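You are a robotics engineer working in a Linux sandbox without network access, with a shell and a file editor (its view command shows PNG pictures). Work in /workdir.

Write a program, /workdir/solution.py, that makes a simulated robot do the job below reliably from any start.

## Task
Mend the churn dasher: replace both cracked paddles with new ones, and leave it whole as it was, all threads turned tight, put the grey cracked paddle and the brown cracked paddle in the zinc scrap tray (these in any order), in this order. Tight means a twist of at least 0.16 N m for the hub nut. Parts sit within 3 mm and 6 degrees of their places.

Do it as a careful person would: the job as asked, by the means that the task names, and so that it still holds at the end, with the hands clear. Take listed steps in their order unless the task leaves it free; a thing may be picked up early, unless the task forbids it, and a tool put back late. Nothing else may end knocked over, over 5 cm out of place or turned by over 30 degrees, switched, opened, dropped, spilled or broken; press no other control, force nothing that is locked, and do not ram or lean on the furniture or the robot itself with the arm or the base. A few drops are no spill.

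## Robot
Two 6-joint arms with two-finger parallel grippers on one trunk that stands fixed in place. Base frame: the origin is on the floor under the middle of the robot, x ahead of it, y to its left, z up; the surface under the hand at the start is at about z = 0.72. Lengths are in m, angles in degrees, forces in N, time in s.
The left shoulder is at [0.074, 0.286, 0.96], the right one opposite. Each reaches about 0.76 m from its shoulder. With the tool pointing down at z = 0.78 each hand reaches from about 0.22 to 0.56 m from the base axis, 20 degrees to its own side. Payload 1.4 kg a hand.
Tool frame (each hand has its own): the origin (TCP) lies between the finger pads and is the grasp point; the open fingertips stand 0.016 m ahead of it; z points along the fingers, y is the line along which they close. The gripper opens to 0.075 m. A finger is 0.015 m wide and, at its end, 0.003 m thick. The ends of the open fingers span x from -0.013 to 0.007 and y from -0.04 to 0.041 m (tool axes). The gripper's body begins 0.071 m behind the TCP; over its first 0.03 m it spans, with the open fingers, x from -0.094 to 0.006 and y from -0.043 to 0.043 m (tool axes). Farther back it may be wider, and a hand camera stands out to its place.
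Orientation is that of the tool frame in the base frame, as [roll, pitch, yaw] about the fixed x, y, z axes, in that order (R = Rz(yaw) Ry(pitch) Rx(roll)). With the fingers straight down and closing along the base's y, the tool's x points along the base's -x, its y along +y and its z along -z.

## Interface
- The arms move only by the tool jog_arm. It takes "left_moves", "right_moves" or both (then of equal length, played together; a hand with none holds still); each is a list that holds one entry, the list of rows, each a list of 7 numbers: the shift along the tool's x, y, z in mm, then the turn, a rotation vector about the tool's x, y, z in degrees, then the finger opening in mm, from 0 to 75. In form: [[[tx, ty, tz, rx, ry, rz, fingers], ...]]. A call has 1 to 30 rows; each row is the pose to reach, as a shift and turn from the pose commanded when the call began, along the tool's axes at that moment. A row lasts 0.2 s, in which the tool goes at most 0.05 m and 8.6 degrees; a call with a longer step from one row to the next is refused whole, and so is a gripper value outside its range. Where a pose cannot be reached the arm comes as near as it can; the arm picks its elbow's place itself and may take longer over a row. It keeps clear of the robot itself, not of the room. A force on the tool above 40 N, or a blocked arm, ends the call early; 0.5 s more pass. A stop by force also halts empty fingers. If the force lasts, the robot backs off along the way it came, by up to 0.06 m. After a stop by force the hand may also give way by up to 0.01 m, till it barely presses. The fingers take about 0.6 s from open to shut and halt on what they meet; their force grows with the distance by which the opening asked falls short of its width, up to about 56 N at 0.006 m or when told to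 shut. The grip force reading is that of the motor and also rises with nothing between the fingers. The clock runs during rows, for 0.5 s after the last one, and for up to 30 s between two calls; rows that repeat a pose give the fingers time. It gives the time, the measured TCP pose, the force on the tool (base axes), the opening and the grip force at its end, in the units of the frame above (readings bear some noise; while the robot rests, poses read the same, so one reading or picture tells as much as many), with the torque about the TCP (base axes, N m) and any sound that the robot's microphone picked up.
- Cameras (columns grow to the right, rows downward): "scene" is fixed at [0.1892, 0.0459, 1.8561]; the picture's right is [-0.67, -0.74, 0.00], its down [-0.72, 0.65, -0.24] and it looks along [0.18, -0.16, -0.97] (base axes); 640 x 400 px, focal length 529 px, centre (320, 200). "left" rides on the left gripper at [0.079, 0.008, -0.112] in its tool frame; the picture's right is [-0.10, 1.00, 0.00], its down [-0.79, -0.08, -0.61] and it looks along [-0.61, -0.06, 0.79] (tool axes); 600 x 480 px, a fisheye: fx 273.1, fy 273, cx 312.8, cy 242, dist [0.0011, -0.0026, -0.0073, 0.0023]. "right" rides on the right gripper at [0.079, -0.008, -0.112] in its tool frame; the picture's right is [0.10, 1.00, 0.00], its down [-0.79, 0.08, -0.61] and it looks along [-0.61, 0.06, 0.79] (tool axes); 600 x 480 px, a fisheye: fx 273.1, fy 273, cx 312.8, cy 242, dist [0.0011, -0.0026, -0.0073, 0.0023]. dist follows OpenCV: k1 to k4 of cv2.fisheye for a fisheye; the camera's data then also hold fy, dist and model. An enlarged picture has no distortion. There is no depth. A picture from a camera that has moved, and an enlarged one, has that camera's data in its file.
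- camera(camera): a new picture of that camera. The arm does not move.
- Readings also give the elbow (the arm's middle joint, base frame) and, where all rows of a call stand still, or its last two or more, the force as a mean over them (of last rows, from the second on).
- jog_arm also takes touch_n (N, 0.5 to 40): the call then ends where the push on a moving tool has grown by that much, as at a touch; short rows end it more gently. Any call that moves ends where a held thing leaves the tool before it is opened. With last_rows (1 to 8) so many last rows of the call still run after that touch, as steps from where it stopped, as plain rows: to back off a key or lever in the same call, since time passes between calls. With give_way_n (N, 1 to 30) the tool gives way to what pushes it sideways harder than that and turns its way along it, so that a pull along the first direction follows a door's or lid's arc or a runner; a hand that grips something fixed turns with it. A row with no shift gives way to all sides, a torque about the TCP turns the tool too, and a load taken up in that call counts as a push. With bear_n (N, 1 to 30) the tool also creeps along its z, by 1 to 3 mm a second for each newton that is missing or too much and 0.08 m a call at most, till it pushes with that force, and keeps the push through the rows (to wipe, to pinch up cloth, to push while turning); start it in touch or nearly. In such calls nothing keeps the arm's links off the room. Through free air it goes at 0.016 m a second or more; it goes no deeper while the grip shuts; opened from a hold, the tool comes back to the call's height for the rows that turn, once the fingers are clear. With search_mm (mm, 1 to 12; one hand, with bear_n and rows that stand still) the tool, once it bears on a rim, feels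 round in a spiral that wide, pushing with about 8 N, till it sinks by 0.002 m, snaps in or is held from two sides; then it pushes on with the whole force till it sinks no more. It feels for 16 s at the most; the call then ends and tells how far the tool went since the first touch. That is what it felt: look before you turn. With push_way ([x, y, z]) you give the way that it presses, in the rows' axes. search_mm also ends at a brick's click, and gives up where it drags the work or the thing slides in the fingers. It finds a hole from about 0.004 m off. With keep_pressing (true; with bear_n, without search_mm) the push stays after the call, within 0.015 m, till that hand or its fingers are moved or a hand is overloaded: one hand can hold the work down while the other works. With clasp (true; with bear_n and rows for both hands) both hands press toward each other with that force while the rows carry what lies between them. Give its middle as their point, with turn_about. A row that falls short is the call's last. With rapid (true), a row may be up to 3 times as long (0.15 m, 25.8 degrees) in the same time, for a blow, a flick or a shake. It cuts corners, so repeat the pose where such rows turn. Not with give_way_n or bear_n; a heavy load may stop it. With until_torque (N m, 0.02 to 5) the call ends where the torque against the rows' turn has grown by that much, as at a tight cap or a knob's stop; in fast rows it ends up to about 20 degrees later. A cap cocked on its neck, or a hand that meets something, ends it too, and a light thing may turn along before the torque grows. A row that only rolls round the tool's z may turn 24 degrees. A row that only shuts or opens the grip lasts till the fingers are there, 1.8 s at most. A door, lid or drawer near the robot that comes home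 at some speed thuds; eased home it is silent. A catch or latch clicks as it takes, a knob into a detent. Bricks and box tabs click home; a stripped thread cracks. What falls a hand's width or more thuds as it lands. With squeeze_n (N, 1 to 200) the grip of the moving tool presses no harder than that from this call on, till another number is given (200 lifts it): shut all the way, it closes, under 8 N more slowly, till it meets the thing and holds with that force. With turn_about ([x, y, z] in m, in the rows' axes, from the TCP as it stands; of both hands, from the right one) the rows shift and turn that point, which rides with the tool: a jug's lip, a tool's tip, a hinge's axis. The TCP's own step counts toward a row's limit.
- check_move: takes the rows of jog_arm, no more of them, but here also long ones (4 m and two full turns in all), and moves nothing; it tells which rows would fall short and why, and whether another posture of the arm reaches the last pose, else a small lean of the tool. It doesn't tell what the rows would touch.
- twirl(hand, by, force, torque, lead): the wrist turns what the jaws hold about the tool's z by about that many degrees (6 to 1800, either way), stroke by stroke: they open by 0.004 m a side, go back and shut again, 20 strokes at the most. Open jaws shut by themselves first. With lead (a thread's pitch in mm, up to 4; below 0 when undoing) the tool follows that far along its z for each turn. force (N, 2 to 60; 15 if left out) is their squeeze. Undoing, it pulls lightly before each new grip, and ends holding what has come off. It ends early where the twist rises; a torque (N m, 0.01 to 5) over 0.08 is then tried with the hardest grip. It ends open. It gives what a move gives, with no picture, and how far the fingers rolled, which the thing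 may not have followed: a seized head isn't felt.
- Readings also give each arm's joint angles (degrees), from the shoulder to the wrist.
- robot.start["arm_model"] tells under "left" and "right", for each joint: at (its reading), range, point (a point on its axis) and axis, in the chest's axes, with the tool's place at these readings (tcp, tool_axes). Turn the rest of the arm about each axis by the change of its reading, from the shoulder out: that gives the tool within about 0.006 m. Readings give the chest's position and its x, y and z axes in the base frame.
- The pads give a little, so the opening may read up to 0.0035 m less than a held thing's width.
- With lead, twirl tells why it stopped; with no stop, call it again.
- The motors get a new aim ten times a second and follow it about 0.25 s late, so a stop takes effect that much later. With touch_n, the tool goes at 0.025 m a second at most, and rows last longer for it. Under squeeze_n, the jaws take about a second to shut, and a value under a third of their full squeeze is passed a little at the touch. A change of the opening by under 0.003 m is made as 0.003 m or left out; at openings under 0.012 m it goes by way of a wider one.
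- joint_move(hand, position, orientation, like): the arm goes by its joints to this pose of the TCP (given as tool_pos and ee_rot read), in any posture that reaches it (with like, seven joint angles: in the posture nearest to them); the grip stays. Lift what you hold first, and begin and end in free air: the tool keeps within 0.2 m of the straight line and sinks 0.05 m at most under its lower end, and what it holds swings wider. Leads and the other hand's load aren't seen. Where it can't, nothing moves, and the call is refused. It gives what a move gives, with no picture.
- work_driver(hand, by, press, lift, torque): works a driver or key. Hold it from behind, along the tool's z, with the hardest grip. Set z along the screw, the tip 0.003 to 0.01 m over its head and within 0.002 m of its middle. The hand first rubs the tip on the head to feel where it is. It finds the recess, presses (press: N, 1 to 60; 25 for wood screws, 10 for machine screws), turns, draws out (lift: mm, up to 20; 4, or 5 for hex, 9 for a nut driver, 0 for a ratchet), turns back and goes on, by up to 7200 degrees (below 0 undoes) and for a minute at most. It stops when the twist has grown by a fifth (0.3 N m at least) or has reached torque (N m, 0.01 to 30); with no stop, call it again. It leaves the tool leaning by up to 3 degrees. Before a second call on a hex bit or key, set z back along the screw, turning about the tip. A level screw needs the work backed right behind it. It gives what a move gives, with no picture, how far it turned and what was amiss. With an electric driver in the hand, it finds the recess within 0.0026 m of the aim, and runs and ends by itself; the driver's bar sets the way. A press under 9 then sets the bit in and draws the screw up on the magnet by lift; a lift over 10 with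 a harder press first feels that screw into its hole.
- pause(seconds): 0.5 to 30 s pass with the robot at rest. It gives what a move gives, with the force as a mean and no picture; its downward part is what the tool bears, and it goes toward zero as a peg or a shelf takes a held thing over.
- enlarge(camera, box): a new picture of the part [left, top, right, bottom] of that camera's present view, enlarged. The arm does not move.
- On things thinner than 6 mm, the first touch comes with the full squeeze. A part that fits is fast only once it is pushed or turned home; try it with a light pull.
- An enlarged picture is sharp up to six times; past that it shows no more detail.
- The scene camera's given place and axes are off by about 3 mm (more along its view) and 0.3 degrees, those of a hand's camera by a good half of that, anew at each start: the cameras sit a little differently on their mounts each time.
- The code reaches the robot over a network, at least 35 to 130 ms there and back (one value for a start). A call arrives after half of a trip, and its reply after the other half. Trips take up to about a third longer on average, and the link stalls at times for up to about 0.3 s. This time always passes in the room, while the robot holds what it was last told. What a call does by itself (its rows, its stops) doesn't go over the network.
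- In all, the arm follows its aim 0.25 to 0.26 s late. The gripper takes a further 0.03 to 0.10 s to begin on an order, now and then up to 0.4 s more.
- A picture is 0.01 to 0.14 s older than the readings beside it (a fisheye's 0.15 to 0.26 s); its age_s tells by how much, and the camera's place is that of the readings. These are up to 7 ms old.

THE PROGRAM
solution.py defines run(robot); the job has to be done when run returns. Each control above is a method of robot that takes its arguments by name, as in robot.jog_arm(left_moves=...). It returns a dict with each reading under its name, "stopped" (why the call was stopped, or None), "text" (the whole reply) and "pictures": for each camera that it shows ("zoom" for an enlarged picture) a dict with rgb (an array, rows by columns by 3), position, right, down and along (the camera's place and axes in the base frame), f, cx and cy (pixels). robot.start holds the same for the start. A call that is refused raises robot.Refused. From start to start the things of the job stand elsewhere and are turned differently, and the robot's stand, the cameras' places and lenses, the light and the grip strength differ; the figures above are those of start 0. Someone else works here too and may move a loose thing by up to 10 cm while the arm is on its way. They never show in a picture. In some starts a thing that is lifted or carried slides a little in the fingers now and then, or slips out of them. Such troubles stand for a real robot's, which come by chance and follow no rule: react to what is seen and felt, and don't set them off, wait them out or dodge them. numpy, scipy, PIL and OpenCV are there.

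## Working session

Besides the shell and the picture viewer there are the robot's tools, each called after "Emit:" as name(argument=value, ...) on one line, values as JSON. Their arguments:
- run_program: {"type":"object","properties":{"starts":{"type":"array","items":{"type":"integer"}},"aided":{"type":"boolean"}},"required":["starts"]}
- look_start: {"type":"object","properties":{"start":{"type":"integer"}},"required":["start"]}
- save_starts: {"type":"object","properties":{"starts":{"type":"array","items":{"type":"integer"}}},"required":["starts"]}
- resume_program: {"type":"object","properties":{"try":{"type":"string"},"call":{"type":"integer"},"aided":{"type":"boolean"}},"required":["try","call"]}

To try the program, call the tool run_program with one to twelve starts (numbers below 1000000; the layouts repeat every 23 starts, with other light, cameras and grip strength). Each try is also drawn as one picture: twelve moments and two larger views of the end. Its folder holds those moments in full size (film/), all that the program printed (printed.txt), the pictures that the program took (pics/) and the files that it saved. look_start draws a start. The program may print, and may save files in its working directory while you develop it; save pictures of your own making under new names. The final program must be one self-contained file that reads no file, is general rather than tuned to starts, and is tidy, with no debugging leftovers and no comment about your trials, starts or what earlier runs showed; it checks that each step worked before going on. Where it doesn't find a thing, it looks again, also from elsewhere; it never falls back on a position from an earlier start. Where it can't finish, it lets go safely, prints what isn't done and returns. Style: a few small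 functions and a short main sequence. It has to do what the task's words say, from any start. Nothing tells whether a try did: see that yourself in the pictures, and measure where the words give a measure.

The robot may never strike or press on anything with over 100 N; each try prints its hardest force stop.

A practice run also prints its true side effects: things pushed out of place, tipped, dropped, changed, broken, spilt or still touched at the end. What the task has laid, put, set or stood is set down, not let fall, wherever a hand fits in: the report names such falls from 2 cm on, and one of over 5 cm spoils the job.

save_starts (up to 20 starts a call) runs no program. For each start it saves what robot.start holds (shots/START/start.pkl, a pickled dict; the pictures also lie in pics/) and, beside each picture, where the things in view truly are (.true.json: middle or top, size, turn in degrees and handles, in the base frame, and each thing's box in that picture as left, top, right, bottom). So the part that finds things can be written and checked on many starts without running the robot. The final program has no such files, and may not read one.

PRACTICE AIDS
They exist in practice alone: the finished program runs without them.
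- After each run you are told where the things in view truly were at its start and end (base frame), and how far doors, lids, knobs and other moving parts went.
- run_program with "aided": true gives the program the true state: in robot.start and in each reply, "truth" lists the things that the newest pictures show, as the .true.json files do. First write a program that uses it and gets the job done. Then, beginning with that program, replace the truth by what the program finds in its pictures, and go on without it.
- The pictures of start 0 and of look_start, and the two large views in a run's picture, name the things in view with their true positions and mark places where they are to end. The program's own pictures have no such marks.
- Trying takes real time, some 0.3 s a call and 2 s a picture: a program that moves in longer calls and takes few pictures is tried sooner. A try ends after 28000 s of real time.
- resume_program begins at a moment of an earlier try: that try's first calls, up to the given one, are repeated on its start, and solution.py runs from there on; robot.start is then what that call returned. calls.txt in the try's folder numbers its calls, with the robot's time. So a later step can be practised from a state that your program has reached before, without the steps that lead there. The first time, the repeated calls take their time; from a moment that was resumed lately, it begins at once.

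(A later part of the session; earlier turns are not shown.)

```bash
cd /workdir/dev; cat p5_do.py
```

```text
# ---------------------------------------------------------------- planning grasps

Leg = namedtuple("Leg", "arm grasp twin goals worth last")


def rise(bench, part, base):
    """How far a part has to be raised to come free of a base."""
    return 0.11 if base is bench.hub and part.kind is PADDLE else 0.05 if base else 0.03


def ease(bench, arm, part, grasp, poses, lift):
    """How comfortably a hand can take or leave a part at these poses: 0 not at all, 1 fully."""
    hands = poses @ grasp.pose
    result = (arm.margin(hands) - 7) / 15
    for way in (lambda hand: shift(z=lift) @ hand, lambda hand: hand @ BACK):
        some = result > 0
        result[some] = np.minimum(result[some], (arm.margin(way(hands[some])) - 5) / 10)
    balls, obstacles = hand_balls(grasp.opening), bench.others(part)
    for way, enough in ((np.eye(4), 0.008), (BACK, 0.02)):
        some = result > 0
        result[some] = np.minimum(result[some], bench.clearance(hands[some] @ way, balls, obstacles) / enough)
    return result.clip(0, 1) * (1 - grasp.cost)


def free_spots(bench, part, aside):
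    """Poses on the table with room around them, and how good each is."""
    spots = shift(z=TABLE) @ grid(np.arange(0.27, 0.6, 0.035), np.arange(-0.455, 0.46, 0.035),
                                  np.arange(0, 360, 30), part.kind.stances)
    room = bench.clearance(spots, part.balls()[::2], bench.others(part), table=False)
    worth = ((room - 0.025) / 0.05).clip(0, 1)
    if aside:
        worth *= (0.3 + 2.5 * abs(spots[:, 1, 3])).clip(0, 1)
    return spots[worth > 0], worth[worth > 0]


def plan(bench, part, base, goals, worth, aside=False):
    """The first leg of the way to one of the goals that takes the fewest grasps."""
    holds = list(product(bench.arms, part.kind.grasps))
    if part.base in bench.arms:
        firsts = [(part.base, part.grasp._replace(pose=inv(part.place)), np.eye(4), 1)]
    else:
        twins, lift = part.kind.twins, rise(bench, part, part.base)
        eases = [ease(bench, arm, part, grasp, part.pose @ twins, lift) for arm, grasp in holds]
        firsts = [(*hold, twins[each.argmax()], each.max()) for hold, each in zip(holds, eases) if each.any()]
    lift = rise(bench, part, base)
    for depth in range(4):
        values = [first * (ease(bench, arm, part, grasp, goals, lift) * worth).max(initial=0)
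                  for arm, grasp, _, first in firsts]
        if max(values, default=0) > 0 and (depth or not aside):
            return Leg(*firsts[np.argmax(values)][:3], goals, worth, depth == 0)
        onward = [(ease(bench, arm, part, grasp, goals, lift) * worth).max(initial=0) for arm, grasp in holds]
        goals, worth = free_spots(bench, part, aside)
        lift = rise(bench, part, None)
        worth = worth * np.max([value * ease(bench, arm, part, grasp, goals, lift)
                                for (arm, grasp), value in zip(holds, onward) if value > 0] or [0], axis=0)
        goals, worth = goals[worth > 0], worth[worth > 0]
    raise Trouble(f"no hand can move the {part.name} to its place")


def choose(bench, part, leg, base):
    """The goal that suits the way the part is held best, a near one before a far one."""
    grasp = leg.grasp._replace(pose=inv(part.place))
    values = ease(bench, leg.arm, part, grasp, leg.goals, rise(bench, part, base)) * leg.worth
    distances, angles = apart(part.pose, leg.goals)
    if values.max() <= 0:
        raise Trouble(f"the {part.name} is held the wrong way")
    return leg.goals[np.argmax(values / (1 + distances + angles / 900))]


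# ---------------------------------------------------------------- moving parts

def confirm(bench, arm, thing):
    """Looks at a thing and at what carries it; whichever is not there counts as lost."""
    if thing.base and thing.base is not bench.tray:
        confirm(bench, arm, thing.base)
    if not bench.look(arm, thing, 0.005 if thing.base in (bench.hub, bench.rest) else 0.02):
        thing.lost = thing is not bench.hub
        raise Trouble(f"the {thing.name} is not where it was")


def take(arm, part, pose, grasp):
    """Notes that a part is held: the fingers have centred it, but it may lie off within their plane."""
    slip = to_vector(inv(arm.pose) @ pose @ grasp.pose) * (1, 0, 1, 0, 1, 0)
    part.attach(arm, arm.pose @ to_pose(slip) @ inv(grasp.pose))
    part.grasp, arm.holds = grasp, arm.reading("opening")


def release(arm, part, base):
    part.attach(base, part.pose)
    arm.fingers(part.grasp.opening)
    arm.back_off()


def pick(bench, part, leg):
    arm, grasp, base, before = leg.arm, leg.grasp, part.base, part.pose
    bench.travel(arm, before @ leg.twin @ grasp.pose @ BACK, grasp.opening)
    confirm(bench, arm, part)
    if not alike(before, part.pose, 0.012, 12):
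        raise Trouble(f"the {part.name} has been moved")
    pose = part.pose @ leg.twin
    arm.move(pose @ grasp.pose @ shift(z=-0.025), tries=1)
    arm.move(pose @ grasp.pose)
    if abs(arm.fingers(0) - grasp.width) > 0.005:
        arm.fingers(grasp.opening)
        arm.back_off()
        raise Trouble(f"the fingers missed the {part.name}")
    take(arm, part, pose, grasp)
    if arm.push(shift(z=rise(bench, part, base)) @ arm.pose):
        release(arm, part, base)
        raise Trouble(f"the {part.name} does not come free")
    bench.inspect(arm, part)


def set_down(bench, part, leg, base):
    """Puts a held part on the table or into the tray."""
    arm, goal = leg.arm, choose(bench, part, leg, base)
    bench.travel(arm, shift(z=rise(bench, part, base)) @ goal @ inv(part.place))
    bench.inspect(arm, part)
    if base:
        place = inv(base.pose) @ goal
        confirm(bench, arm, base)
        goal = level(base.kind, base.pose) @ place
    arm.move(shift(z=0.025 if base else 0.008) @ goal @ inv(part.place), tries=1)
    arm.move(shift(z=-0.001) @ goal @ inv(part.place), 0.03, 0.0025)
    release(arm, part, base)
    confirm(bench, arm, part)


def mate(bench, part, leg):
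    """Lowers a held part into its slot or onto the stud; tells whether it has gone home."""
    arm, hub = leg.arm, bench.hub
    seat = inv(hub.pose) @ choose(bench, part, leg, hub)
    mouth, home = (0.0903, 0) if part.kind is PADDLE else (STUD_TOP - HUB_TOP, THREAD)

    def hand(height):
        return hub.pose @ shift(z=height) @ seat @ inv(part.place)

    def height():
        return (inv(hub.pose) @ part.pose)[2, 3] - seat[2, 3]

    bench.travel(arm, hand(mouth + 0.022))
    confirm(bench, arm, hub)
    for _ in range(3):
        arm.move(hand(mouth + 0.012), tries=1)
        bench.inspect(arm, part)
        arm.move(hand(mouth + 0.004), 0.03, 0.001)
        arm.push(hand(mouth - 0.014), 0.03)
        if height() > mouth - 0.004:
            arm.feel_round()
        if height() < mouth - 0.004:
            break
    else:
        arm.move(hand(mouth + 0.022), tries=1)
        raise Trouble(f"the {part.name} does not go in")
    for extra in (0.003, 0.01, 0.02):
        if height() > home + 0.002:
            arm.push(hand(home - extra))
    release(arm, part, hub)
    part.place = shift(z=home) @ seat
    confirm(bench, arm, hub)
    return bench.gauge(arm, part, seat) < home + 0.002


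def advance(bench, part, base, goals, worth=1, aside=False):
    """Moves a part one grasp nearer to its goals; tells whether it has arrived, or stands aside."""
    leg = plan(bench, part, base, goals, worth, aside)
    if part.base not in bench.arms:
        pick(bench, part, leg)
    if leg.last and base is bench.hub:
        return mate(bench, part, leg)
    set_down(bench, part, leg, base if leg.last else None)
    return leg.last or aside


# ---------------------------------------------------------------- the nut

def stroke_path(bench):
    """The arm, grasp and poses for the longest anticlockwise stroke on the nut, and what it gains."""
    seat = bench.hub.pose @ NUT_SEAT
    for half, arm, lean in product(range(105, 25, -5), bench.arms, (18, 24, 12, 30)):
        x, y, _ = moved(inv(seat), arm.shoulder[None])[0]
        yaws = np.degrees(np.arctan2(y, x)) + np.linspace(-half, half, int(np.ceil(half / 11.7)) + 1)
        hands = seat @ turn("z", yaws) @ nut_grasp(lean)
        if arm.margin(shift(z=[[0], [0.02]]) @ hands).min() > 4:
            return arm, NUT.grasps[1]._replace(pose=nut_grasp(lean)), hands, half / 180 * NUT_PITCH
    raise Trouble("no hand can turn the nut")


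def reach_nut(bench, arm, hands):
    """Brings the open fingers around the nut in the middle of a stroke; gives the nut's height."""
    middle = hands[len(hands) // 2]
    bench.travel(arm, middle @ shift(z=-0.045), 60)
    confirm(bench, arm, bench.hub)
    height = bench.gauge(arm, bench.nut, NUT_SEAT)
    arm.move(shift(z=height + 0.002) @ middle, tries=1)
    return height


def stroke(arm, hands, height, lift, **options):
    """Turns the open hand back to the first pose, grips the nut there and turns it through the others."""
    joints = arm.inverse(shift(z=height) @ hands)
    here = abs(joints[:, 5] - arm.joints[5]).argmin()
    arm.follow(joints[here::-1], 60, rapid=True)
    if apart(arm.pose, shift(z=height) @ hands[0])[0] > 0.004:
        arm.move(shift(z=height) @ hands[0], tries=1)
    start = arm.pose[2, 3]
    aims = arm.inverse(shift(z=height + lift * np.linspace(0, 2, len(hands)).clip(0, 1)) @ hands)
    aims = arm.forward(aims - arm.offsets)
    aims[0] = arm.command
    stopped = arm.play(aims, 27, rapid=True, **options)
    if abs(arm.reading("opening") - 0.0305) > 0.002:
        arm.fingers(75)
        arm.back_off()
        raise Trouble("the fingers lost the nut")
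    return arm.pose[2, 3] - start, stopped


def unscrew(bench):
    """Undoes the nut and lifts it off the stud."""
    arm, grasp, hands, gain = stroke_path(bench)
    height = reach_nut(bench, arm, hands)
    for _ in range(int(1.6 * THREAD / gain)):
        risen, _ = stroke(arm, hands, height, 0.014 if height + 2 * gain > THREAD else 0.003)
        if risen > 0.006:
            arm.fingers(0)
            take(arm, bench.nut, arm.pose @ inv(grasp.pose), grasp)
            arm.push(shift(z=0.035) @ hands[-1])
            return bench.inspect(arm, bench.nut)
        height = min(THREAD, height + gain)
    raise Trouble("the nut does not come off")


def tighten(bench):
    """Runs the nut down and tightens it, reading the twist against that of the free-running nut."""
    arm, _, hands, gain = stroke_path(bench)
    hands, twists = hands[::-1], []
    height = reach_nut(bench, arm, hands)
    while height > -0.0015 and not stroke(arm, hands, max(height, 0), -0.005, until_torque=0.25)[1]:
        height -= gain
        twists.append(arm.reading("ft_torque")[2])
    arm.fingers(60)
    arm.back_off()
    if reach_nut(bench, arm, hands) > 0.0012:
        return False
    arm.move(hands[len(hands) // 2])
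    arm.fingers(0)
    pose, axis, wanted = arm.pose, shift(*bench.hub.pose[:2, 3]), np.median(twists or [0.15]) + 0.36
    for angle in range(8, 70, 4):
        if arm.reading("ft_torque")[2] < wanted:
            arm.push(axis @ turn("z", -angle) @ inv(axis) @ pose)
    tight = arm.reading("ft_torque")[2] >= wanted
    arm.fingers(60)
    arm.back_off()
    return tight


# ---------------------------------------------------------------- the steps

def study(bench, thing, sides):
    """Looks at the dasher or the rest from several sides, which calibrates the arm beside it."""
    arm, views = bench.arms[int(thing.pose[1, 3] > 0)], []
    top = moved(thing.pose, bench.shape(thing).marks[:, 0])[:, 2].max()
    for side in sides:
        bench.overlook(arm, np.r_[thing.pose[:2, 3], top + 0.05], side)
        view = bench.look(arm, thing, 0.03, (-8, -4, 0, 4, 8))
        if not view:
            thing.lost = True
            raise Trouble(f"the {thing.name} is not where it was")
        views.append((view, thing.pose))
    return views


def top_colour(view, pose):
    """The colour of a paddle's top edge, on a log scale."""
    points = shift(np.linspace(-0.012, 0.028, 21), 0, 0.045)[:, :3, 3]
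    x, y = view.pixels(moved(inv(view.pose) @ pose, points)).round().astype(int).clip(0, view.size - 1).T
    return np.median(view.image[y, x], axis=0)


def pick_out_cracked(bench):
    """The grey paddle is the bluest of the four, the brown one the darkest and reddest."""
    red, green, blue = np.mean([[top_colour(view, hub @ paddle.place) for paddle in bench.fitted]
                                for view, hub in study(bench, bench.hub, (-55, 0, 55))], axis=0).T
    grey = np.argmax(blue - red)
    brown = next(k for k in np.argsort(green + 5 * (green - red)) if k != grey)
    bench.cracked, bench.slots = [bench.fitted[grey], bench.fitted[brown]], HUB_SLOTS[[grey, brown]]
    bench.fitted[grey].name, bench.fitted[brown].name = "grey paddle", "brown paddle"
    return True


def nut_goals(bench):
    return bench.hub.pose @ NUT_SEAT @ NUT.twins


def tray_goals(bench, paddle):
    """Poses for a paddle flat in the tray: best on the floor toward an end, else on the other paddle."""
    places = TRAY_FLOOR @ grid(np.linspace(-0.05, 0.05, 11), np.linspace(-0.024, 0.024, 7),
                               np.arange(0, 360, 15), PADDLE.stances[1:])
    goals, there = bench.tray.pose @ places, [part for part in bench.parts(bench.tray) if part is not paddle]
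    walls = ((0.093, 0.068) - abs(moved(places, paddle.balls()[:, :3])[..., :2]).max(1)).min(1)
    beside = bench.clearance(goals, paddle.balls(), there, table=False) > 0.005
    worth = ((walls - 0.004) / 0.008).clip(0, 1) * np.where(beside, 0.4 + abs(places[:, 0, 3]) / 0.08, 0.1)
    return (shift(z=0.013 * ~beside) @ goals)[worth > 0], worth[worth > 0]


def take_off_nut(bench):
    if bench.nut.base is bench.hub:
        unscrew(bench)
    return not bench.nut.base or advance(bench, bench.nut, bench.hub, nut_goals(bench), aside=True)


def take_out(bench, k):
    paddle = bench.cracked[k]
    return not paddle.base or advance(bench, paddle, bench.tray, *tray_goals(bench, paddle), aside=True)


def fit_new(bench, k):
    if bench.new[k].base is bench.rest and bench.rest.anchor is None:
        study(bench, bench.rest, (-45, 45))
    return advance(bench, bench.new[k], bench.hub, bench.hub.pose @ bench.slots[k:k + 1])


def screw_on_nut(bench):
    on_stud = bench.nut.base is bench.hub and bench.nut.place[2, 3] < HUB_TOP + THREAD + 0.002
    return (on_stud or advance(bench, bench.nut, bench.hub, nut_goals(bench))) and tighten(bench)


def lies_in_tray(bench, paddle):
    place = inv(bench.tray.pose) @ paddle.pose
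    return paddle.base not in bench.arms and (abs(place[:3, 3]) < (0.07, 0.045, 0.032)).all()


def scrap(bench, k):
    paddle = bench.cracked[k]
    if not lies_in_tray(bench, paddle):
        advance(bench, paddle, bench.tray, *tray_goals(bench, paddle))
    return lies_in_tray(bench, paddle)


def persist(bench, step, *args):
    """Repeats a step until it reports that it is done, finding again whatever gets lost."""
    reason = "its check keeps failing"
    for _ in range(9):
        try:
            for thing in bench.things:
                if thing.base in bench.arms and not thing.base.holds:
                    thing.attach(None, thing.pose)
                    thing.lost = True
                if thing.lost:
                    bench.find(thing)
            if step(bench, *args):
                return
        except (Trouble, bench.robot.Refused) as trouble:
            reason = trouble
    raise Trouble(reason)


def clear_away(bench):
    """Sets down whatever is still held and takes the hands out of the way."""
    for part in [part for arm in bench.arms if arm.holds for part in bench.parts(arm)]:
        set_down(bench, part, Leg(part.base, part.grasp, None, *free_spots(bench, part, False), False), None)
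    bench.withdraw(bench.arms)
    return True


STEPS = [
    ("find the cracked paddles", pick_out_cracked),
    ("take off the hub nut", take_off_nut),
    ("take out the grey paddle", take_out, 0),
    ("take out the brown paddle", take_out, 1),
    ("fit the first new paddle", fit_new, 0),
    ("fit the second new paddle", fit_new, 1),
    ("tighten the hub nut", screw_on_nut),
    ("put the brown paddle in the tray", scrap, 1),
    ("put the grey paddle in the tray", scrap, 0),
]


def run(robot):
    bench, steps = Bench(robot), list(STEPS)
    try:
        for arm in bench.arms:
            arm.go_home()
        while steps:
            persist(bench, *steps[0][1:])
            steps.pop(0)
        print("The dasher is mended and the cracked paddles lie in the tray.")
    except (Trouble, robot.Refused) as trouble:
        print(f"Stopped, as {trouble}. Not done:", "; ".join(step[0] for step in steps))
    try:
        clear_away(bench)
    except (Trouble, robot.Refused) as trouble:
        print(f"The hands may not be clear, as {trouble}.")
```

```bash
cd /workdir/dev; cat rec.py; echo ------; cat rp.py; echo ------; cat mock.py; echo ------; cat t16.py; echo -----; cat t21.py; echo ----; cat x1.py
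```

```text
import pickle as _pk, traceback as _tb
MAX_TROUBLES, MAX_TIME, STOP_AT = 3, 520, None
class _Abort(Exception): pass
def _strip(r):
    r = dict(r)
    if r.get('pictures'): r['pictures'] = {n: dict(p, rgb=p['rgb'].shape) for n, p in r['pictures'].items()}
    return r
class _Rec:
    def __init__(s, robot):
        s._r, s.start, s.Refused, s.log, s.t, s.troubles = robot, robot.start, robot.Refused, [('start', {}, _strip(robot.start))], 0, 0
    def __getattr__(s, name):
        def call(**k):
            if s.t > MAX_TIME or s.troubles > MAX_TROUBLES or (STOP_AT and len(s.log) > STOP_AT): raise _Abort()
            try: r = getattr(s._r, name)(**k)
            except s.Refused as e:
                s.log.append((name, k, str(e))); print('REFUSED', str(e)[:200]); s.troubles += 1; raise
            s.log.append((name, k, _strip(r))); s.t = r.get('time_s', s.t)
            return r
        return call
_run = run
def run(robot):
    rec = _Rec(robot)
    def note(self, *a):
        Exception.__init__(self, *a); rec.troubles += 1; print('!', len(rec.log), round(rec.t), *a)
    Trouble.__init__ = note
    try: _run(rec)
    except _Abort: print('aborted')
    except Exception: print(_tb.format_exc()[-600:])
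    print('calls', len(rec.log), 't', rec.t)
    _pk.dump(rec.log, open('rec.pkl', 'wb'))
------
# offline replay of a recorded try: python3 rp.py RUN [-dev] ; writes RUN/log.txt, RUN/ov/*.jpg
import sys,os,pickle,glob,time,copy
D=glob.glob('/workdir/runs/'+sys.argv[1]+'*')[0]
src=''.join(open('/workdir/dev/%s.py'%f).read() for f in('p1_geo','p2_vis','p3_arm','p4_job','p5_do')) if '-dev' in sys.argv else open(D+'/solution.py').read()
src=src.split('\nimport pickle as _pk')[0]
exec(compile(src,'sol','exec'))
np.set_printoptions(precision=2,suppress=True,linewidth=200)
LOG=pickle.load(open(D+'/rec.pkl','rb'));OUT=open(D+'/log.txt','w');os.makedirs(D+'/ov',exist_ok=True)
def L(*a): print(*a,file=OUT,flush=True)
def fmt(T):
    e=Rotation.from_matrix(T[:3,:3]).as_euler('xyz',degrees=True); return '[%.1f %.1f %.1f|%.1f %.1f %.1f]'%(*T[:3,3]*1e3,*e)
def fv(T):
    v=to_vector(T); return '(%.1f %.1f %.1f|%.1f %.1f %.1f)'%(*v[:3]*1e3,*np.degrees(v[3:]))
def wd(A,B):
    return '(%.1f %.1f %.1f|%.1f %.1f %.1f)'%(*(B[:3,3]-A[:3,3])*1e3,*np.degrees(Rotation.from_matrix(B[:3,:3]@A[:3,:3].T).as_rotvec()))
PICS=dict(zip([i for i,l in enumerate(LOG) if l[0]=='enlarge' and not isinstance(l[2],str)],sorted(glob.glob(D+'/pics/*_zoom.png'))))
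class End(Exception): pass
class Robot:
    class Refused(Exception): pass
    def __init__(s): s.i=0;s.start=s.load(0);s.truth=s.start.get('truth',[]);s.pic=None
    def load(s,i):
        r=copy.copy(LOG[i][2])
        if isinstance(r,str): raise s.Refused(r)
        if r.get('pictures'): r['pictures']={n:dict(p,rgb=cv2.imread(PICS[i] if i else D+'/pics/000_%s.png'%n)[:,:,::-1].copy()) for n,p in r['pictures'].items()}
        return r
    def __getattr__(s,name):
        def call(**k):
            if s.i+1>=len(LOG) or LOG[s.i+1][0]!=name: raise End('end at %d of %d (%s)'%(s.i,len(LOG),name))
            s.i+=1;r=s.load(s.i);s.truth=r.get('truth',s.truth)
            if r.get('pictures'): s.pic=r['pictures'].get('zoom')
            return r
        return call
R=Robot()
def tru(thing,pose=None):
    P=thing.pose if pose is None else pose;c=(P@shift(z=.012 if thing.kind is NUT else .075 if thing.kind is HUB else .015 if thing.kind is TRAY else .0165 if thing.kind is REST else 0))[:3,3]
    key={id(NUT):'hub nut',id(HUB):'dasher hub',id(TRAY):'tray',id(REST):'rest',id(PADDLE):'paddle'}[id(thing.kind)]
    t=[t for t in R.truth if key in t['name'] and 'centre' in t and (key=='rest' or 'rest' not in t['name'])]
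    if not t: return ''
    t=min(t,key=lambda t:norm(t['centre']-c));yaw=np.degrees(np.arctan2(P[1,0],P[0,0]))
    return 'TRUE-EST %s yaw %s/%.0f tilt %s/%.0f'%(((t['centre']-c)*1e3).round(0),t.get('yaw'),yaw,t.get('tilt'),np.degrees(np.arccos(P[2,2].clip(-1,1))))
def draw(view,items,z=1.3):
    im=cv2.resize((255*(view.rgb[:,:,::-1]/255.)**.6).astype(np.uint8),None,fx=z,fy=z,interpolation=cv2.INTER_CUBIC)
    for (s,T),col in zip(items,[(0,255,0),(0,255,255),(255,0,255),(255,255,0)]*5):
        for a in view.project(view.marks(s,T),T)[1]: cv2.circle(im,tuple(np.round(((a+.5)*z-.5)*8).astype(int)),7,col,-1,cv2.LINE_AA,3)
    return im
FITS=[];_fit=View.fit
def fit(self,shape,pose,prior,*a):
    f=_fit(self,shape,pose,prior,*a);FITS.append((R.i,self,self.pose.copy(),shape,pose,prior,f));return f
View.fit=fit
def flush(tag,thing=None):
    out=''
    for i in sorted({f[0] for f in FITS}):
        fs=[f for f in FITS if f[0]==i];_,v,vp,shape,start,prior,f=max(fs,key=lambda f:f[6].score);keepp=v.pose;v.pose=vp
        im=draw(v,[(shape,f.pose)]);cv2.putText(im,'%d %s %.2f'%(i,tag,f.score),(5,22),0,.7,(0,255,255),2);cv2.imwrite(D+'/ov/%03d_%s.jpg'%(i,tag.replace(' ','_')),im)
        pickle.dump(dict(pic=PICS[i],f=v.focal,c=v.centre,pose=vp,cover=v.cover and tuple(v.cover),shape=tuple(shape),start=fs[0][4],prior=prior,fit=f.pose,score=f.score,truth=R.truth,kind=thing and thing.name),open(D+'/ov/%03d_%s.pkl'%(i,tag.replace(' ','_')),'wb'))
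        v.pose=keepp;out+=' #%d %s n%d d%s'%(i,np.array(sorted({round(x[6].score,2) for x in fs})[::-1][:3]),len(v.marks(shape,f.pose)),wd(fs[0][4],f.pose))
    FITS.clear();return out
def wrap(name):
    g=getattr(Bench,name)
    def w(self,*a,**k):
        thing=[x for x in a if isinstance(x,Thing)][0];r='raised';t0=time.time()
        try: r=g(self,*a,**k);return r
        finally:
            dt=time.time()-t0
            L(' ',name.upper(),thing.name,flush(name+' '+thing.name,thing),'=> %.1f'%(r*1e3) if isinstance(r,float) else 'NONE' if name=='look' and r is None else 'raised' if r=='raised' else '',tru(thing) if thing.place is not None else '','cpu %.1f'%dt,
              'off %s mount %s'%(a[0].offsets.round(1),fv(inv(a[0].given_mount)@a[0].mount)) if name=='look' and (thing.kind is HUB or thing.kind is REST) else fmt(thing.pose) if name=='find' and thing.place is not None else '')
    setattr(Bench,name,w)
for n in('look','gauge','inspect','find'): wrap(n)
JOG=[];_play=Arm.play
def play(self,aims,opening=None,**o):
    c0,r0=self.command,self.read();who=[];f=sys._getframe(1)
    while f.f_code.co_name not in('persist','run','<module>'): who.append(f.f_code.co_name);f=f.f_back
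    try: return _play(self,aims,opening,**o)
    finally:
        s=self.state;JOG.append(dict(i=R.i,side=self.side,cmd=self.inverse(np.r_[c0[None],aims]),q0=self.inverse(r0),q1=self.inverse(self.read()),F=self.reading('force'),M=self.reading('ft_torque'),who=who,stop=s['stopped'],holds=self.holds,opt=o))
        held=[t for t in B.things if t.base is self]
        L(R.i,'%.1f'%s['time_s'],self.side[0],'<'.join(w for w in who if w not in('w','play','push','follow','sweep','swing','advance'))[:34],len(aims),fmt(self.pose),'lag',wd(aims[-1],self.read()),'F',self.reading('force').round(0),'Mz %.2f'%self.reading('ft_torque')[2],'op %.1f'%(1e3*self.reading('opening')),s['stopped'] or '',s.get('sound') or '',tru(held[0]) if held else tru(B.nut) if 'stroke' in who or 'tighten' in who else '')
Arm.play=play
_bi=Bench.__init__
def bi(s,r):
    global B;_bi(s,r);B=s
Bench.__init__=bi
def tinit(s,*a): Exception.__init__(s,*a);L('!!!',*a)
Trouble.__init__=tinit
_persist=persist
def persist(bench,step,*a):
    L('=====',step.__name__,*a,'at call',R.i);return _persist(bench,step,*a)
if __name__=='__main__':
    try: run(R)
    except End as e: L(e)
    pickle.dump(JOG,open(D+'/jog.pkl','wb'))
------
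# kinematic dry run: truth in place of vision, to test planning on all layouts
for _f in ('p1_geo','p2_vis','p3_arm','p4_job','p5_do'):
    exec(compile(open('/workdir/dev/%s.py'%_f).read().replace('points[..., 0] - 0.13','points[..., 0] - (0.13 if __import__("sys")._getframe(1).f_code.co_name!="jog_arm" else -1)'),_f+'.py','exec'))
import pickle,json,glob,sys,time,types
np.set_printoptions(precision=3,suppress=True,linewidth=170)
def fmt(T):
    e=Rotation.from_matrix(T[:3,:3]).as_euler('xyz',degrees=True); return '[%.0f %.0f %.0f|%.0f %.0f %.0f]'%(*T[:3,3]*1e3,*e)
V='-v' in sys.argv
class Robot:
    class Refused(Exception): pass
    def __init__(s,st):
        s.start=pickle.load(open(f'/workdir/shots/{st}/start.pkl','rb'));s.s={k:v for k,v in s.start.items() if k!='pictures'};s.t=0;s.calls=0;s.pics=0;s.minclear=1;s.minmargin=99;s.turns=THREAD;s.h=0
        T=[t for f in glob.glob(f'/workdir/shots/{st}/pics/*.true.json') for t in json.load(open(f))['things']];s.truth={}
        for t in T:
            n={'hub nut':'dasher'}.get(t['name'],t['name'])
            if n in('dasher','scrap tray','paddle rest'): s.truth[n]=shift(*t.get('centre',t.get('top'))[:2],TABLE)@turn('z',t['yaw']+(90 if n=='paddle rest' else 0))
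        if 'paddle rest' not in s.truth:
            P={tuple(t['centre']):t['yaw'] for t in T if t['name']=='paddle' and t['centre'][1]>0};s.truth['paddle rest']=shift(*np.mean(list(P),0)[:2],TABLE)@turn('z',list(P.values())[0])
    def set(s,h,T):
        s.s[h+'_tool_pos']=T[:3,3].tolist();s.s[h+'_ee_rot']=Rotation.from_matrix(T[:3,:3]).as_euler('xyz',degrees=True).tolist()
    def joint_move(s,hand,position,orientation):
        s.s[hand+'_tool_pos']=position;s.s[hand+'_ee_rot']=orientation;s.t+=3;return dict(s.s,stopped=None)
    def jog_arm(s,rapid=False,until_torque=None,**k):
        h='left' if 'left_moves' in k else 'right';rows=k[h+'_moves'][0];a=[a for a in B.arms if a.side==h][0];assert 0<len(rows)<=30
        C=a.command;P=np.array([C]+[C@to_pose(np.array(r[:6])*np.repeat([1e-3,np.pi/180],3)) for r in rows]);d,g=apart(P[:-1],P[1:]);f=3 if rapid else 1
        assert d.max()<=.05*f and g.max()<=8.6*f,(d,g)
        J=a.inverse(P);Ef=shift(*a.shoulder)@turn('z',J[:,0])@shift(.02)@turn('y',J[:,1])@shift(z=UPPER_ARM)@turn('y',J[:,2])
        s.link=min(getattr(s,'link',1),B.clearance(Ef,np.array([(0,0,z,.04) for z in (.1,.15,.2,.2522)]),B.others(a)).min())
        s.minmargin=min(s.minmargin,a.margin(P).min())
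        if rapid and rows[-1][6] not in(27,) and sys._getframe(3).f_code.co_name=='sweep':
            c=B.clearance(P,B.balls(a,rows[-1][6] or 1000*s.s[h+'_opening']),B.others(a)).min()
            if c<s.minclear: s.minclear=c;s.where=sys._getframe(6).f_code.co_name
        op=rows[-1][6];stop=None;E=P[-1];s.s[h+'_ft_torque']=[0,0,.5 if op==0 and s.h==0 else .1]
        if op==27:
            op=30.5;dy=(a.inverse(P[-1])-a.inverse(P[0]))[5]
            s.h-=dy/360*NUT_PITCH
            if s.h<THREAD: E=shift(z=P[0][2,3]-E[2,3])@E
            if s.h<0: s.h=0;stop='torque'
            s.h=min(s.h,THREAD)
        elif op==0:
            fr=sys._getframe(1);op=1000*s.s[h+'_opening']
            while fr and 'grasp' not in fr.f_locals: fr=fr.f_back
            if fr and not a.holds: op=1000*fr.f_locals['grasp'].width
            if fr and fr.f_code.co_name=='tighten': s.s[h+'_ft_torque']=[0,0,.5]
        s.s[h+'_opening']=op/1000;s.set(h,E);s.t+=.2*len(rows)+.62;s.calls+=1
        return dict(s.s,stopped=stop)
def find(self,thing):
    if thing.name in R.truth: thing.attach(None,R.truth[thing.name])
    else: raise Exception('lost '+thing.name)
def look(self,arm,thing,*a):
    R.pics+=1;thing.anchor=1;return True
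def inspect(*a): R.pics+=1
Bench.find,Bench.look,Bench.inspect=find,look,inspect
def gauge(bench,arm,part,seat):
    R.pics+=1;h=R.h if part.kind is NUT else 0;part.base,part.place=bench.hub,shift(z=h)@seat;return h
Bench.gauge=gauge
def pick_out_cracked(bench):
    study(bench,bench.hub,(-55,0,55));bench.cracked=sorted(sorted(bench.fitted,key=lambda p:p.pose[0,3])[:2],key=lambda p:p.pose[1,3]);bench.slots=np.array([p.place for p in bench.cracked])
    for p in bench.cracked: p.name='cracked'
    return True
STEPS[0]=('find',pick_out_cracked)
_init=Bench.__init__
def init(s,r):
    global B;_init(s,r);B=s
Bench.__init__=init
_adv,_choose,_T=advance,choose,Trouble.__init__
def choose(bench,part,leg,base):
    g=_choose(bench,part,leg,base);v=ease(bench,leg.arm,part,leg.grasp._replace(pose=inv(part.place)),g[None],rise(bench,part,base))[0]
    R.legs+='%s%s%d%s '%(part.name[:2],leg.arm.side[0].upper(),min(9,v*10),'^' if base is bench.tray and g[2,3]>.735 else '')
    if V: print('   ',part.name,leg.arm.side,'w',leg.grasp.width,'lean %.0f'%np.degrees(np.arcsin((g@inv(part.place))[2,0])),fmt(g),leg.last,'ease %.2f'%v,leg.arm.inverse(g@inv(part.place)).round(0))
    return g
def tinit(s,*a): _T(s,*a);R.legs+='!(%s) '%a
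Trouble.__init__=tinit
_print=print
def print(*a,**k):
    if not str(a[0]).startswith('The dasher'): _print(*a,**k)
if __name__=='__main__':
  for st in [int(a) for a in sys.argv[1:] if a.isdigit()] or range(23):
    R=Robot(st);R.legs='';t0=time.time()
    try: run(R);ok=''
    except Trouble as e: ok='FAIL'
    print(st,ok,'t %.0f calls %d pics %d cpu %.1f clear %.0f(%s) link %.0f margin %.0f'%(R.t,R.calls,R.pics,time.time()-t0,R.minclear*1e3,R.where,R.link*1e3,R.minmargin),R.legs[:260],flush=True)
------
import sys,pickle,glob,re,types
exec(open('ld.py').read().replace(",'dbg'",""))
np.set_printoptions(precision=2,suppress=True,linewidth=200)
TR={3:((.455,-.23),(.5273,.208,-23)),11:((.555,-.28),(.536,.2373,31)),6:((.505,-.28),(.5785,.2013,8)),19:((.455,-.18),(.539,.268,-2))}
from scipy.optimize import least_squares
out={}
for st in TR:
    D='/workdir/runs/012_start%d'%st;LOG=pickle.load(open(D+'/rec.pkl','rb'))
    PICS=dict(zip([i for i,l in enumerate(LOG) if l[0]=='enlarge'],sorted(glob.glob(D+'/pics/*_zoom.png'))))
    S0=dict(LOG[0][2]);rb=types.SimpleNamespace(start=S0);B=Bench(rb);a=B.arms[0];state=a.state
    B.hub.attach(None,shift(*TR[st][0],TABLE));B.rest.attach(None,shift(*TR[st][1][:2],TABLE)@turn('z',TR[st][1][2]))
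    cmd=a.read();S=[];hist=[];k=0
    for i,(name,kw,r) in enumerate(LOG):
        if name=='joint_move':
            state.update(r)
            if kw['hand']=='right': cmd=a.home
        if name=='jog_arm' and 'right_moves' in kw:
            q0=a.inverse(a.read());state.update(r);P=np.array([cmd]+[cmd@to_pose(np.array(x[:6])*np.repeat([1e-3,np.pi/180],3)) for x in kw['right_moves'][0]]);cmd=P[-1]
            hist.append(dict(cmd=a.inverse(P),q0=q0,q1=a.inverse(a.read()),rapid=kw.get('rapid'),F=a.reading('force')))
        if name=='pause': state.update(r);hist[-1]['q2']=a.inverse(a.read())
        if name=='enlarge' and LOG[i-1][0]=='pause':
            th=B.hub if k<21 else B.rest;k+=1
            pic=dict(r['pictures']['zoom'],rgb=cv2.imread(PICS[i])[:,:,::-1].copy())
            finger=put(shift(y=.0375),FINGER);fingers=join(finger,put(np.diag([1.0,-1,1,1]),finger))
            v=View(pic,a.pose@a.mount,join(put(a.pose,fingers),*B.cover(th)));sh=B.shape(th);pose=th.pose;mid=shift(*pose[:3,3])
            prior=seen_from(inv(pose)@a.pose,spread(.006,3.5))+upright(pose,.004,(.5,.5,2))
            starts=[pose]+v.search(sh,(shift(z=[[-.008],[0],[.008]])@mid@turn('z',(-5,0,5))@inv(mid)@pose).reshape(-1,4,4),.03,5)
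            f=best(v.fit(sh,s,prior) for s in starts);f=v.fit(sh,f.pose,prior,(2,1.5,1.2,1,1))
            S.append(dict(i=i,q=a.inverse(a.read()),seen=inv(v.pose)@f.pose,cov=f.covariance,score=f.score,hist=len(hist),obj=th.pose,rest=th is B.rest,pic=PICS[i]))
            if f.score>.45 and k<5: a.calibrate(th.pose if 0 else globals().setdefault('A%d'%st,th.pose),S[-1]['seen'],f.covariance)
    print(st,np.array([s['score'] for s in S]))
    out[st]=dict(S=S,hist=hist,mount=a.given_mount)
pickle.dump(out,open('cal.pkl','wb'))
-----
import sys;sys.argv=['x']
exec(open('t18.py').read())
for st,hub in ((11,(.555,-.28)),(3,(.455,-.23))):
    P,E,S=fit(st,['off','mount','base','back','gsign'])
    J=pickle.load(open('/workdir/runs/011_start%d/jog.pkl'%st,'rb'))
    def show(q):
        T=fwd(P,q+P['off']+P['gsign']*np.tanh(grav(q)/.1));p=(T@shift(z=.007))[:3,3]-(*hub,TABLE+HUB_TOP);e=Rotation.from_matrix(T[:3,:3]).as_euler('xyz',degrees=True)
        return '%s %s'%((p*1e3).round(1),np.array([e[0]%360-180,e[1],e[2]]).round(1))
    for j in J:
        if 18<=j['i']<=(36 if st==11 else 24): print(j['i'],j['who'][:2],'act',show(j['q1']),'cmd',show(j['cmd'][-1]),'q',j['q1'].round(0),'maxstep',abs(np.diff(j['cmd'],axis=0)).max(0).round(0))
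----


def run(robot):
    bench=Bench(robot);rng=np.random.default_rng(5)
    for arm in bench.arms: arm.go_home()
    T={t['name']:t for t in robot.start.get('truth',[])}
    for th in (bench.hub,bench.tray,bench.rest): bench.find(th);print(th.name,th.pose[:2,3].round(4),np.degrees(np.arctan2(th.pose[1,0],th.pose[0,0])).round(1))
    arm=bench.arms[0]
    for box in ([150,200,450,440],[150,260,270,380],[340,260,460,380]): robot.enlarge(camera='right',box=box)
    cands=[]
    while len(cands)<30:
        th=bench.hub if len(cands)<21 else bench.rest
        c=th.pose[:3,3]+(0,0,.08 if th is bench.hub else .04)
        p=np.r_[c[:2]+rng.uniform(-.22,.22,2),rng.uniform(.79,1.02)]
        P=hand_pose(p,rng.uniform(0,360),rng.uniform(-65,55))@turn('x',rng.uniform(-25,25))
        r=moved(inv(P@arm.given_mount),c[None])[0]
        if arm.margin(P)<10 or not .16<norm(r)<.3 or r[2]/norm(r)<.88 or r[1]/r[2]>.1: continue
        if bench.clearance(P,hand_balls(75),bench.others(arm))<.05: continue
        cands.append((th,P))
    out=[];q=arm.joints
    for k in range(30):
        pool=[i for i,c in enumerate(cands) if c[0] is cands[0][0]]
        th,P=cands.pop(min(pool,key=lambda i:abs(arm.inverse(cands[i][1])-q).max()));q=arm.inverse(P)
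        bench.travel(arm,P)
        errs=[to_vector(inv(P)@arm.pose)[:3]]
        if k%3==0:
            G=shift(*rng.uniform(-.012,.012,3))@P
            for _ in range(3): arm.push(G);errs.append(to_vector(inv(G)@arm.pose)[:3])
        arm.view(extent(bench.shape(th),th.pose,.025),[])
        print(k,th.name,q.round(0),(norm(errs,axis=1)*1e3).round(1))
```

```bash
cd /workdir; ls runs; cat runs/011_start3/printed.txt | head -80; head -c 6000 runs/011_start3/log.txt; nproc; free -g
```

```text
003_start13
003_start18
004_start3
005_start3
006_start3
007_start3
008_start1
008_start11
008_start13
008_start19
008_start21
008_start6
009_start11
009_start3
010_start3
011_start11
011_start3
012_start11
012_start19
012_start3
012_start6
! 109 175 the new paddle has been moved
! 153 234 the new paddle has been moved
! 247 407 the brown paddle is not where it was
! 252 422 the brown paddle is not where it was
aborted
calls 252 t 421.7
===== pick_out_cracked at call 2
  FIND dasher  #3 [0.62 0.21 0.19] n901 d(-0.9 0.6 0.6|-0.1 -0.2 0.5) #4 [0.64 0.29 0.28] n901 d(0.7 0.9 6.2|-0.1 0.3 -0.5)  TRUE-EST [-3.  1.  0.] yaw -90.0/0 tilt 0/0 cpu 2.6 [457.5 -230.9 720.0|0.0 0.0 0.0]
  FIND scrap tray  #5 [0.67 0.61 0.47] n111 d(-1.6 -0.4 -0.8|-0.3 -0.5 -3.7) #6 [0.67 0.66 0.49] n111 d(-2.4 -0.1 0.5|0.2 0.4 0.8)   cpu 2.0 [315.8 -15.6 720.0|0.0 0.0 37.1]
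  FIND paddle rest  #7 [0.51 0.3  0.26] n700 d(12.9 -104.6 0.8|1.2 1.6 68.6) #8 [0.6  0.34 0.33] n758 d(1.5 0.4 1.7|3.3 -0.2 178.5)   cpu 6.3 [529.8 208.3 720.0|0.0 0.0 -22.9]
9 18.0 r travel<overlook<study<pick_out_cra 13 [454.1 -231.9 930.1|-179.9 14.5 135.2] lag (-3.4 -1.0 1.8|0.3 0.4 0.3) F [-5. -2. -1.] Mz 0.06 op 75.0   
  LOOK dasher  #10 [0.64 0.28] n779 d(8.2 6.3 2.9|0.2 -3.2 -1.1)  TRUE-EST [ 5. -4. -0.] yaw -90.0/1 tilt 0/0 cpu 0.5 off [-0.1  1.7 -2.   2.7 -0.6 -2.5] mount (0.0 -0.1 0.1|0.1 -0.1 -0.1)
11 20.6 r travel<overlook<study<pick_out_cra 7 [450.6 -228.6 924.3|-179.5 14.2 -170.3] lag (0.9 -2.9 -4.0|-0.5 0.7 -1.2) F [2. 0. 0.] Mz -0.06 op 75.0   
  LOOK dasher  #12 [0.65] n735 d(3.7 -3.7 2.1|0.0 -0.5 0.5)  TRUE-EST [ 4. -2. -1.] yaw -90.0/-1 tilt 0/0 cpu 0.4 off [-0.1  1.7 -2.   3.2 -0.2  0.2] mount (0.4 1.1 1.9|0.1 -0.0 -0.1)
13 23.1 r travel<overlook<study<pick_out_cra 7 [449.6 -229.0 928.7|-179.6 15.0 -114.7] lag (-1.1 -1.4 0.4|-0.2 -0.4 -0.3) F [-2. -0. -1.] Mz -0.05 op 75.0   
  LOOK dasher  #14 [0.62] n763 d(0.7 -1.2 -0.3|0.1 0.3 0.0)  TRUE-EST [ 3. -2. -1.] yaw -90.0/-1 tilt 0/0 cpu 0.4 off [-0.   1.6 -1.8  3.  -0.1  0. ] mount (0.7 2.0 3.0|0.2 -0.0 -0.1)
===== take_off_nut at call 14
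15 25.3 r travel<reach_nut<unscrew<take_off_ 6 [437.2 -231.5 920.3|179.4 17.5 -157.3] lag (-0.2 3.1 -3.1|0.2 0.5 0.9) F [6. 2. 0.] Mz 0.04 op 60.0   
  LOOK dasher  #16 [0.64 0.22] n750 d(1.0 -3.0 0.7|-0.1 -0.2 -1.3)  TRUE-EST [ 3.  0. -1.] yaw -90.0/-1 tilt 0/0 cpu 0.5 off [-0.   1.5 -1.6  3.  -0.2 -0.7] mount (1.2 2.1 3.5|0.2 0.1 -0.0)
  GAUGE hub nut  #17 [0.56 0.54 0.24] n126 d(0.6 0.0 -0.2|-0.3 0.7 -0.0) => -0.2 TRUE-EST [ 3.  0. -1.] yaw -90.0/-1 tilt 0/0 cpu 0.2 
18 27.5 r move<reach_nut<unscrew<take_off_nu 4 [452.0 -230.3 891.9|-179.8 19.2 -157.8] lag (1.1 2.0 6.4|0.3 -0.8 1.0) F [-0.  0.  1.] Mz 0.03 op 60.0   
19 29.4 r stroke<unscrew<take_off_nut 6 [452.5 -231.7 885.4|179.2 17.9 84.6] lag (-1.3 -2.1 1.6|0.2 -0.1 0.2) F [-6. -1. -1.] Mz 0.03 op 60.0   TRUE-EST [ 3.  0. -1.] yaw -90.0/-1 tilt 0/0
20 30.2 r move<stroke<unscrew<take_off_nut 1 [452.7 -227.2 880.1|179.9 18.1 85.2] lag (-0.9 -3.1 1.5|-0.1 -0.2 0.1) F [-4. -2. -1.] Mz 0.04 op 60.0   TRUE-EST [ 3.  0. -1.] yaw -90.0/-1 tilt 0/0
21 32.9 r stroke<unscrew<take_off_nut 10 [448.1 -229.4 881.1|179.1 18.3 -65.0] lag (-5.1 1.0 -2.4|-0.2 0.9 -0.0) F [-6.  1. -4.] Mz -0.09 op 29.9   TRUE-EST [ 3.  0. -0.] yaw 114.0/-1 tilt 0/0
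22 35.5 r stroke<unscrew<take_off_nut 10 [451.9 -226.5 881.1|179.9 18.0 85.2] lag (-1.7 -2.4 1.7|0.0 -0.2 0.1) F [-4. -2.  0.] Mz 0.07 op 59.8   TRUE-EST [ 3.  0. -0.] yaw 110.0/-1 tilt 0/0
23 38.2 r stroke<unscrew<take_off_nut 10 [449.3 -231.4 881.9|179.2 17.9 -65.3] lag (-3.9 -1.0 -2.3|-0.5 0.6 -0.4) F [-6. -1. -3.] Mz -0.10 op 30.8   TRUE-EST [3. 0. 1.] yaw -39.0/-1 tilt 0/0
24 40.9 r stroke<unscrew<take_off_nut 10 [452.1 -226.3 882.0|179.8 17.9 85.1] lag (-1.5 -2.2 1.9|0.1 -0.3 0.0) F [0. 0. 1.] Mz 0.04 op 59.7   TRUE-EST [3. 0. 1.] yaw -43.0/-1 tilt 0/0
25 43.9 r stroke<unscrew<take_off_nut 10 [449.4 -230.6 882.7|179.2 17.8 -65.4] lag (-3.8 -0.2 -2.2|-0.6 0.6 -0.5) F [-6. -0. -3.] Mz -0.10 op 30.9   TRUE-EST [3. 0. 1.] yaw 166.0/-1 tilt 0/0
26 46.5 r stroke<unscrew<take_off_nut 10 [452.4 -226.3 882.6|179.6 17.9 85.2] lag (-1.2 -2.2 1.8|0.1 -0.5 0.2) F [ 1.  0. -0.] Mz 0.06 op 59.8   TRUE-EST [3. 0. 1.] yaw 157.0/-1 tilt 0/0
27 49.2 r stroke<unscrew<take_off_nut 10 [449.1 -231.4 883.0|179.2 17.7 -65.2] lag (-4.1 -1.0 -2.6|-0.7 0.5 -0.3) F [-8. -2. -5.] Mz -0.05 op 29.9   TRUE-EST [3. 0. 2.] yaw 7.0/-1 tilt 0/0
28 51.8 r stroke<unscrew<take_off_nut 10 [452.3 -226.3 883.3|179.9 18.0 85.3] lag (-1.3 -2.2 1.8|0.0 -0.2 0.2) F [-6. -2. -0.] Mz 0.06 op 60.0   TRUE-EST [3. 0. 2.] yaw 2.0/-1 tilt 0/0
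29 54.7 r stroke<unscrew<take_off_nut 10 [449.6 -231.7 884.1|179.3 17.9 -65.5] lag (-3.6 -1.3 -2.3|-0.5 0.5 -0.6) F [-6. -0. -4.] Mz -0.07 op 30.8   TRUE-EST [3. 0. 3.] yaw -147.0/-1 tilt 0/0
30 57.3 r stroke<unscrew<take_off_nut 10 [451.8 -226.8 884.2|-180.0 18.0 85.1] lag (-1.8 -2.7 1.8|0.1 -0.1 -0.1) F [-5. -2. -2.] Mz 0.06 op 59.7   TRUE-EST [3. 0. 3.] yaw -153.0/-1 tilt 0/0
31 60.2 r stroke<unscrew<take_off_nut 10 [449.3 -231.0 885.0|179.4 17.8 -65.2] lag (-3.9 -0.6 -2.1|-0.5 0.4 -0.3) F [-6. -0. -2.] Mz -0.08 op 30.8   TRUE-EST [3. 0. 3.] yaw 56.0/-1 tilt 0/0
32 62.8 r stroke<unscrew<take_off_nut 10 [452.0 -225.9 885.3|-180.0 17.9 85.4] lag (-1.6 -1.8 2.2|0.1 -0.1 0.2) F [-1. -1. -0.] Mz 0.05 op 59.8   TRUE-EST [3. 0. 3.] yaw 53.0/-1 tilt 0/0
33 65.5 r stroke<unscrew<take_off_nut 10 [449.5 -232.2 885.9|179.1 17.7 -65.2] lag (-3.7 -1.8 -1.9|-0.7 0.6 -0.2) F [-6. -1. -3.] Mz -0.10 op 30.1   TRUE-EST [3. 0. 4.] yaw -100.0/-1 tilt 0/0
34 68.1 r stroke<unscrew<take_off_nut 10 [452.7 -226.2 885.7|179.6 18.0 85.1] lag (-0.9 -2.1 2.0|0.0 -0.5 0.1) F [ 1.  0. -1.] Mz 0.04 op 60.0   TRUE-EST [3. 0. 4.] yaw -102.0/-1 tilt 0/0
35 70.8 r stroke<unscrew<take_off_nut 10 [449.1 -230.6 886.1|179.4 17.8 -65.4] lag (-4.1 -0.2 -2.4|-0.5 0.4 -0.5) F [-7. -2. -3.] Mz -0.13 op 30.4   TRUE-EST [3. 0. 5.] yaw 109.0/-1 tilt 0/0
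36 73.4 r stroke<unscrew<take_off_nut 10 [452.4 -225.5 886.5|179.7 17.9 85.3] lag (-1.2 -1.4 2.0|0.1 -0.4 0.2) F [ 1. -0.  0.] Mz 0.08 op 60.4   TRUE-EST [3. 0. 5.] yaw 106.0/-1 tilt 0/0
37 76.5 r stroke<unscrew<take_off_nut 10 [450.2 -232.3 887.2|179.4 17.6 -65.4] lag (-3.0 -1.9 -2.1|-0.7 0.3 -0.5) F [-0.  1. -2.] Mz -0.05 op 30.9   TRUE-EST [3. 0. 6.] yaw -45.0/-1 tilt 0/0
38 79.1 r stroke<unscrew<take_off_nut 10 [452.0 -226.0 887.5|179.8 17.9 85.3] lag (-1.6 -1.9 2.3|0.1 -0.3 0.2) F [-6. -3. -1.2
               total        used        free      shared  buff/cache   available
Mem:               3           0           3           0           0           3
Swap:              0           0           0
```

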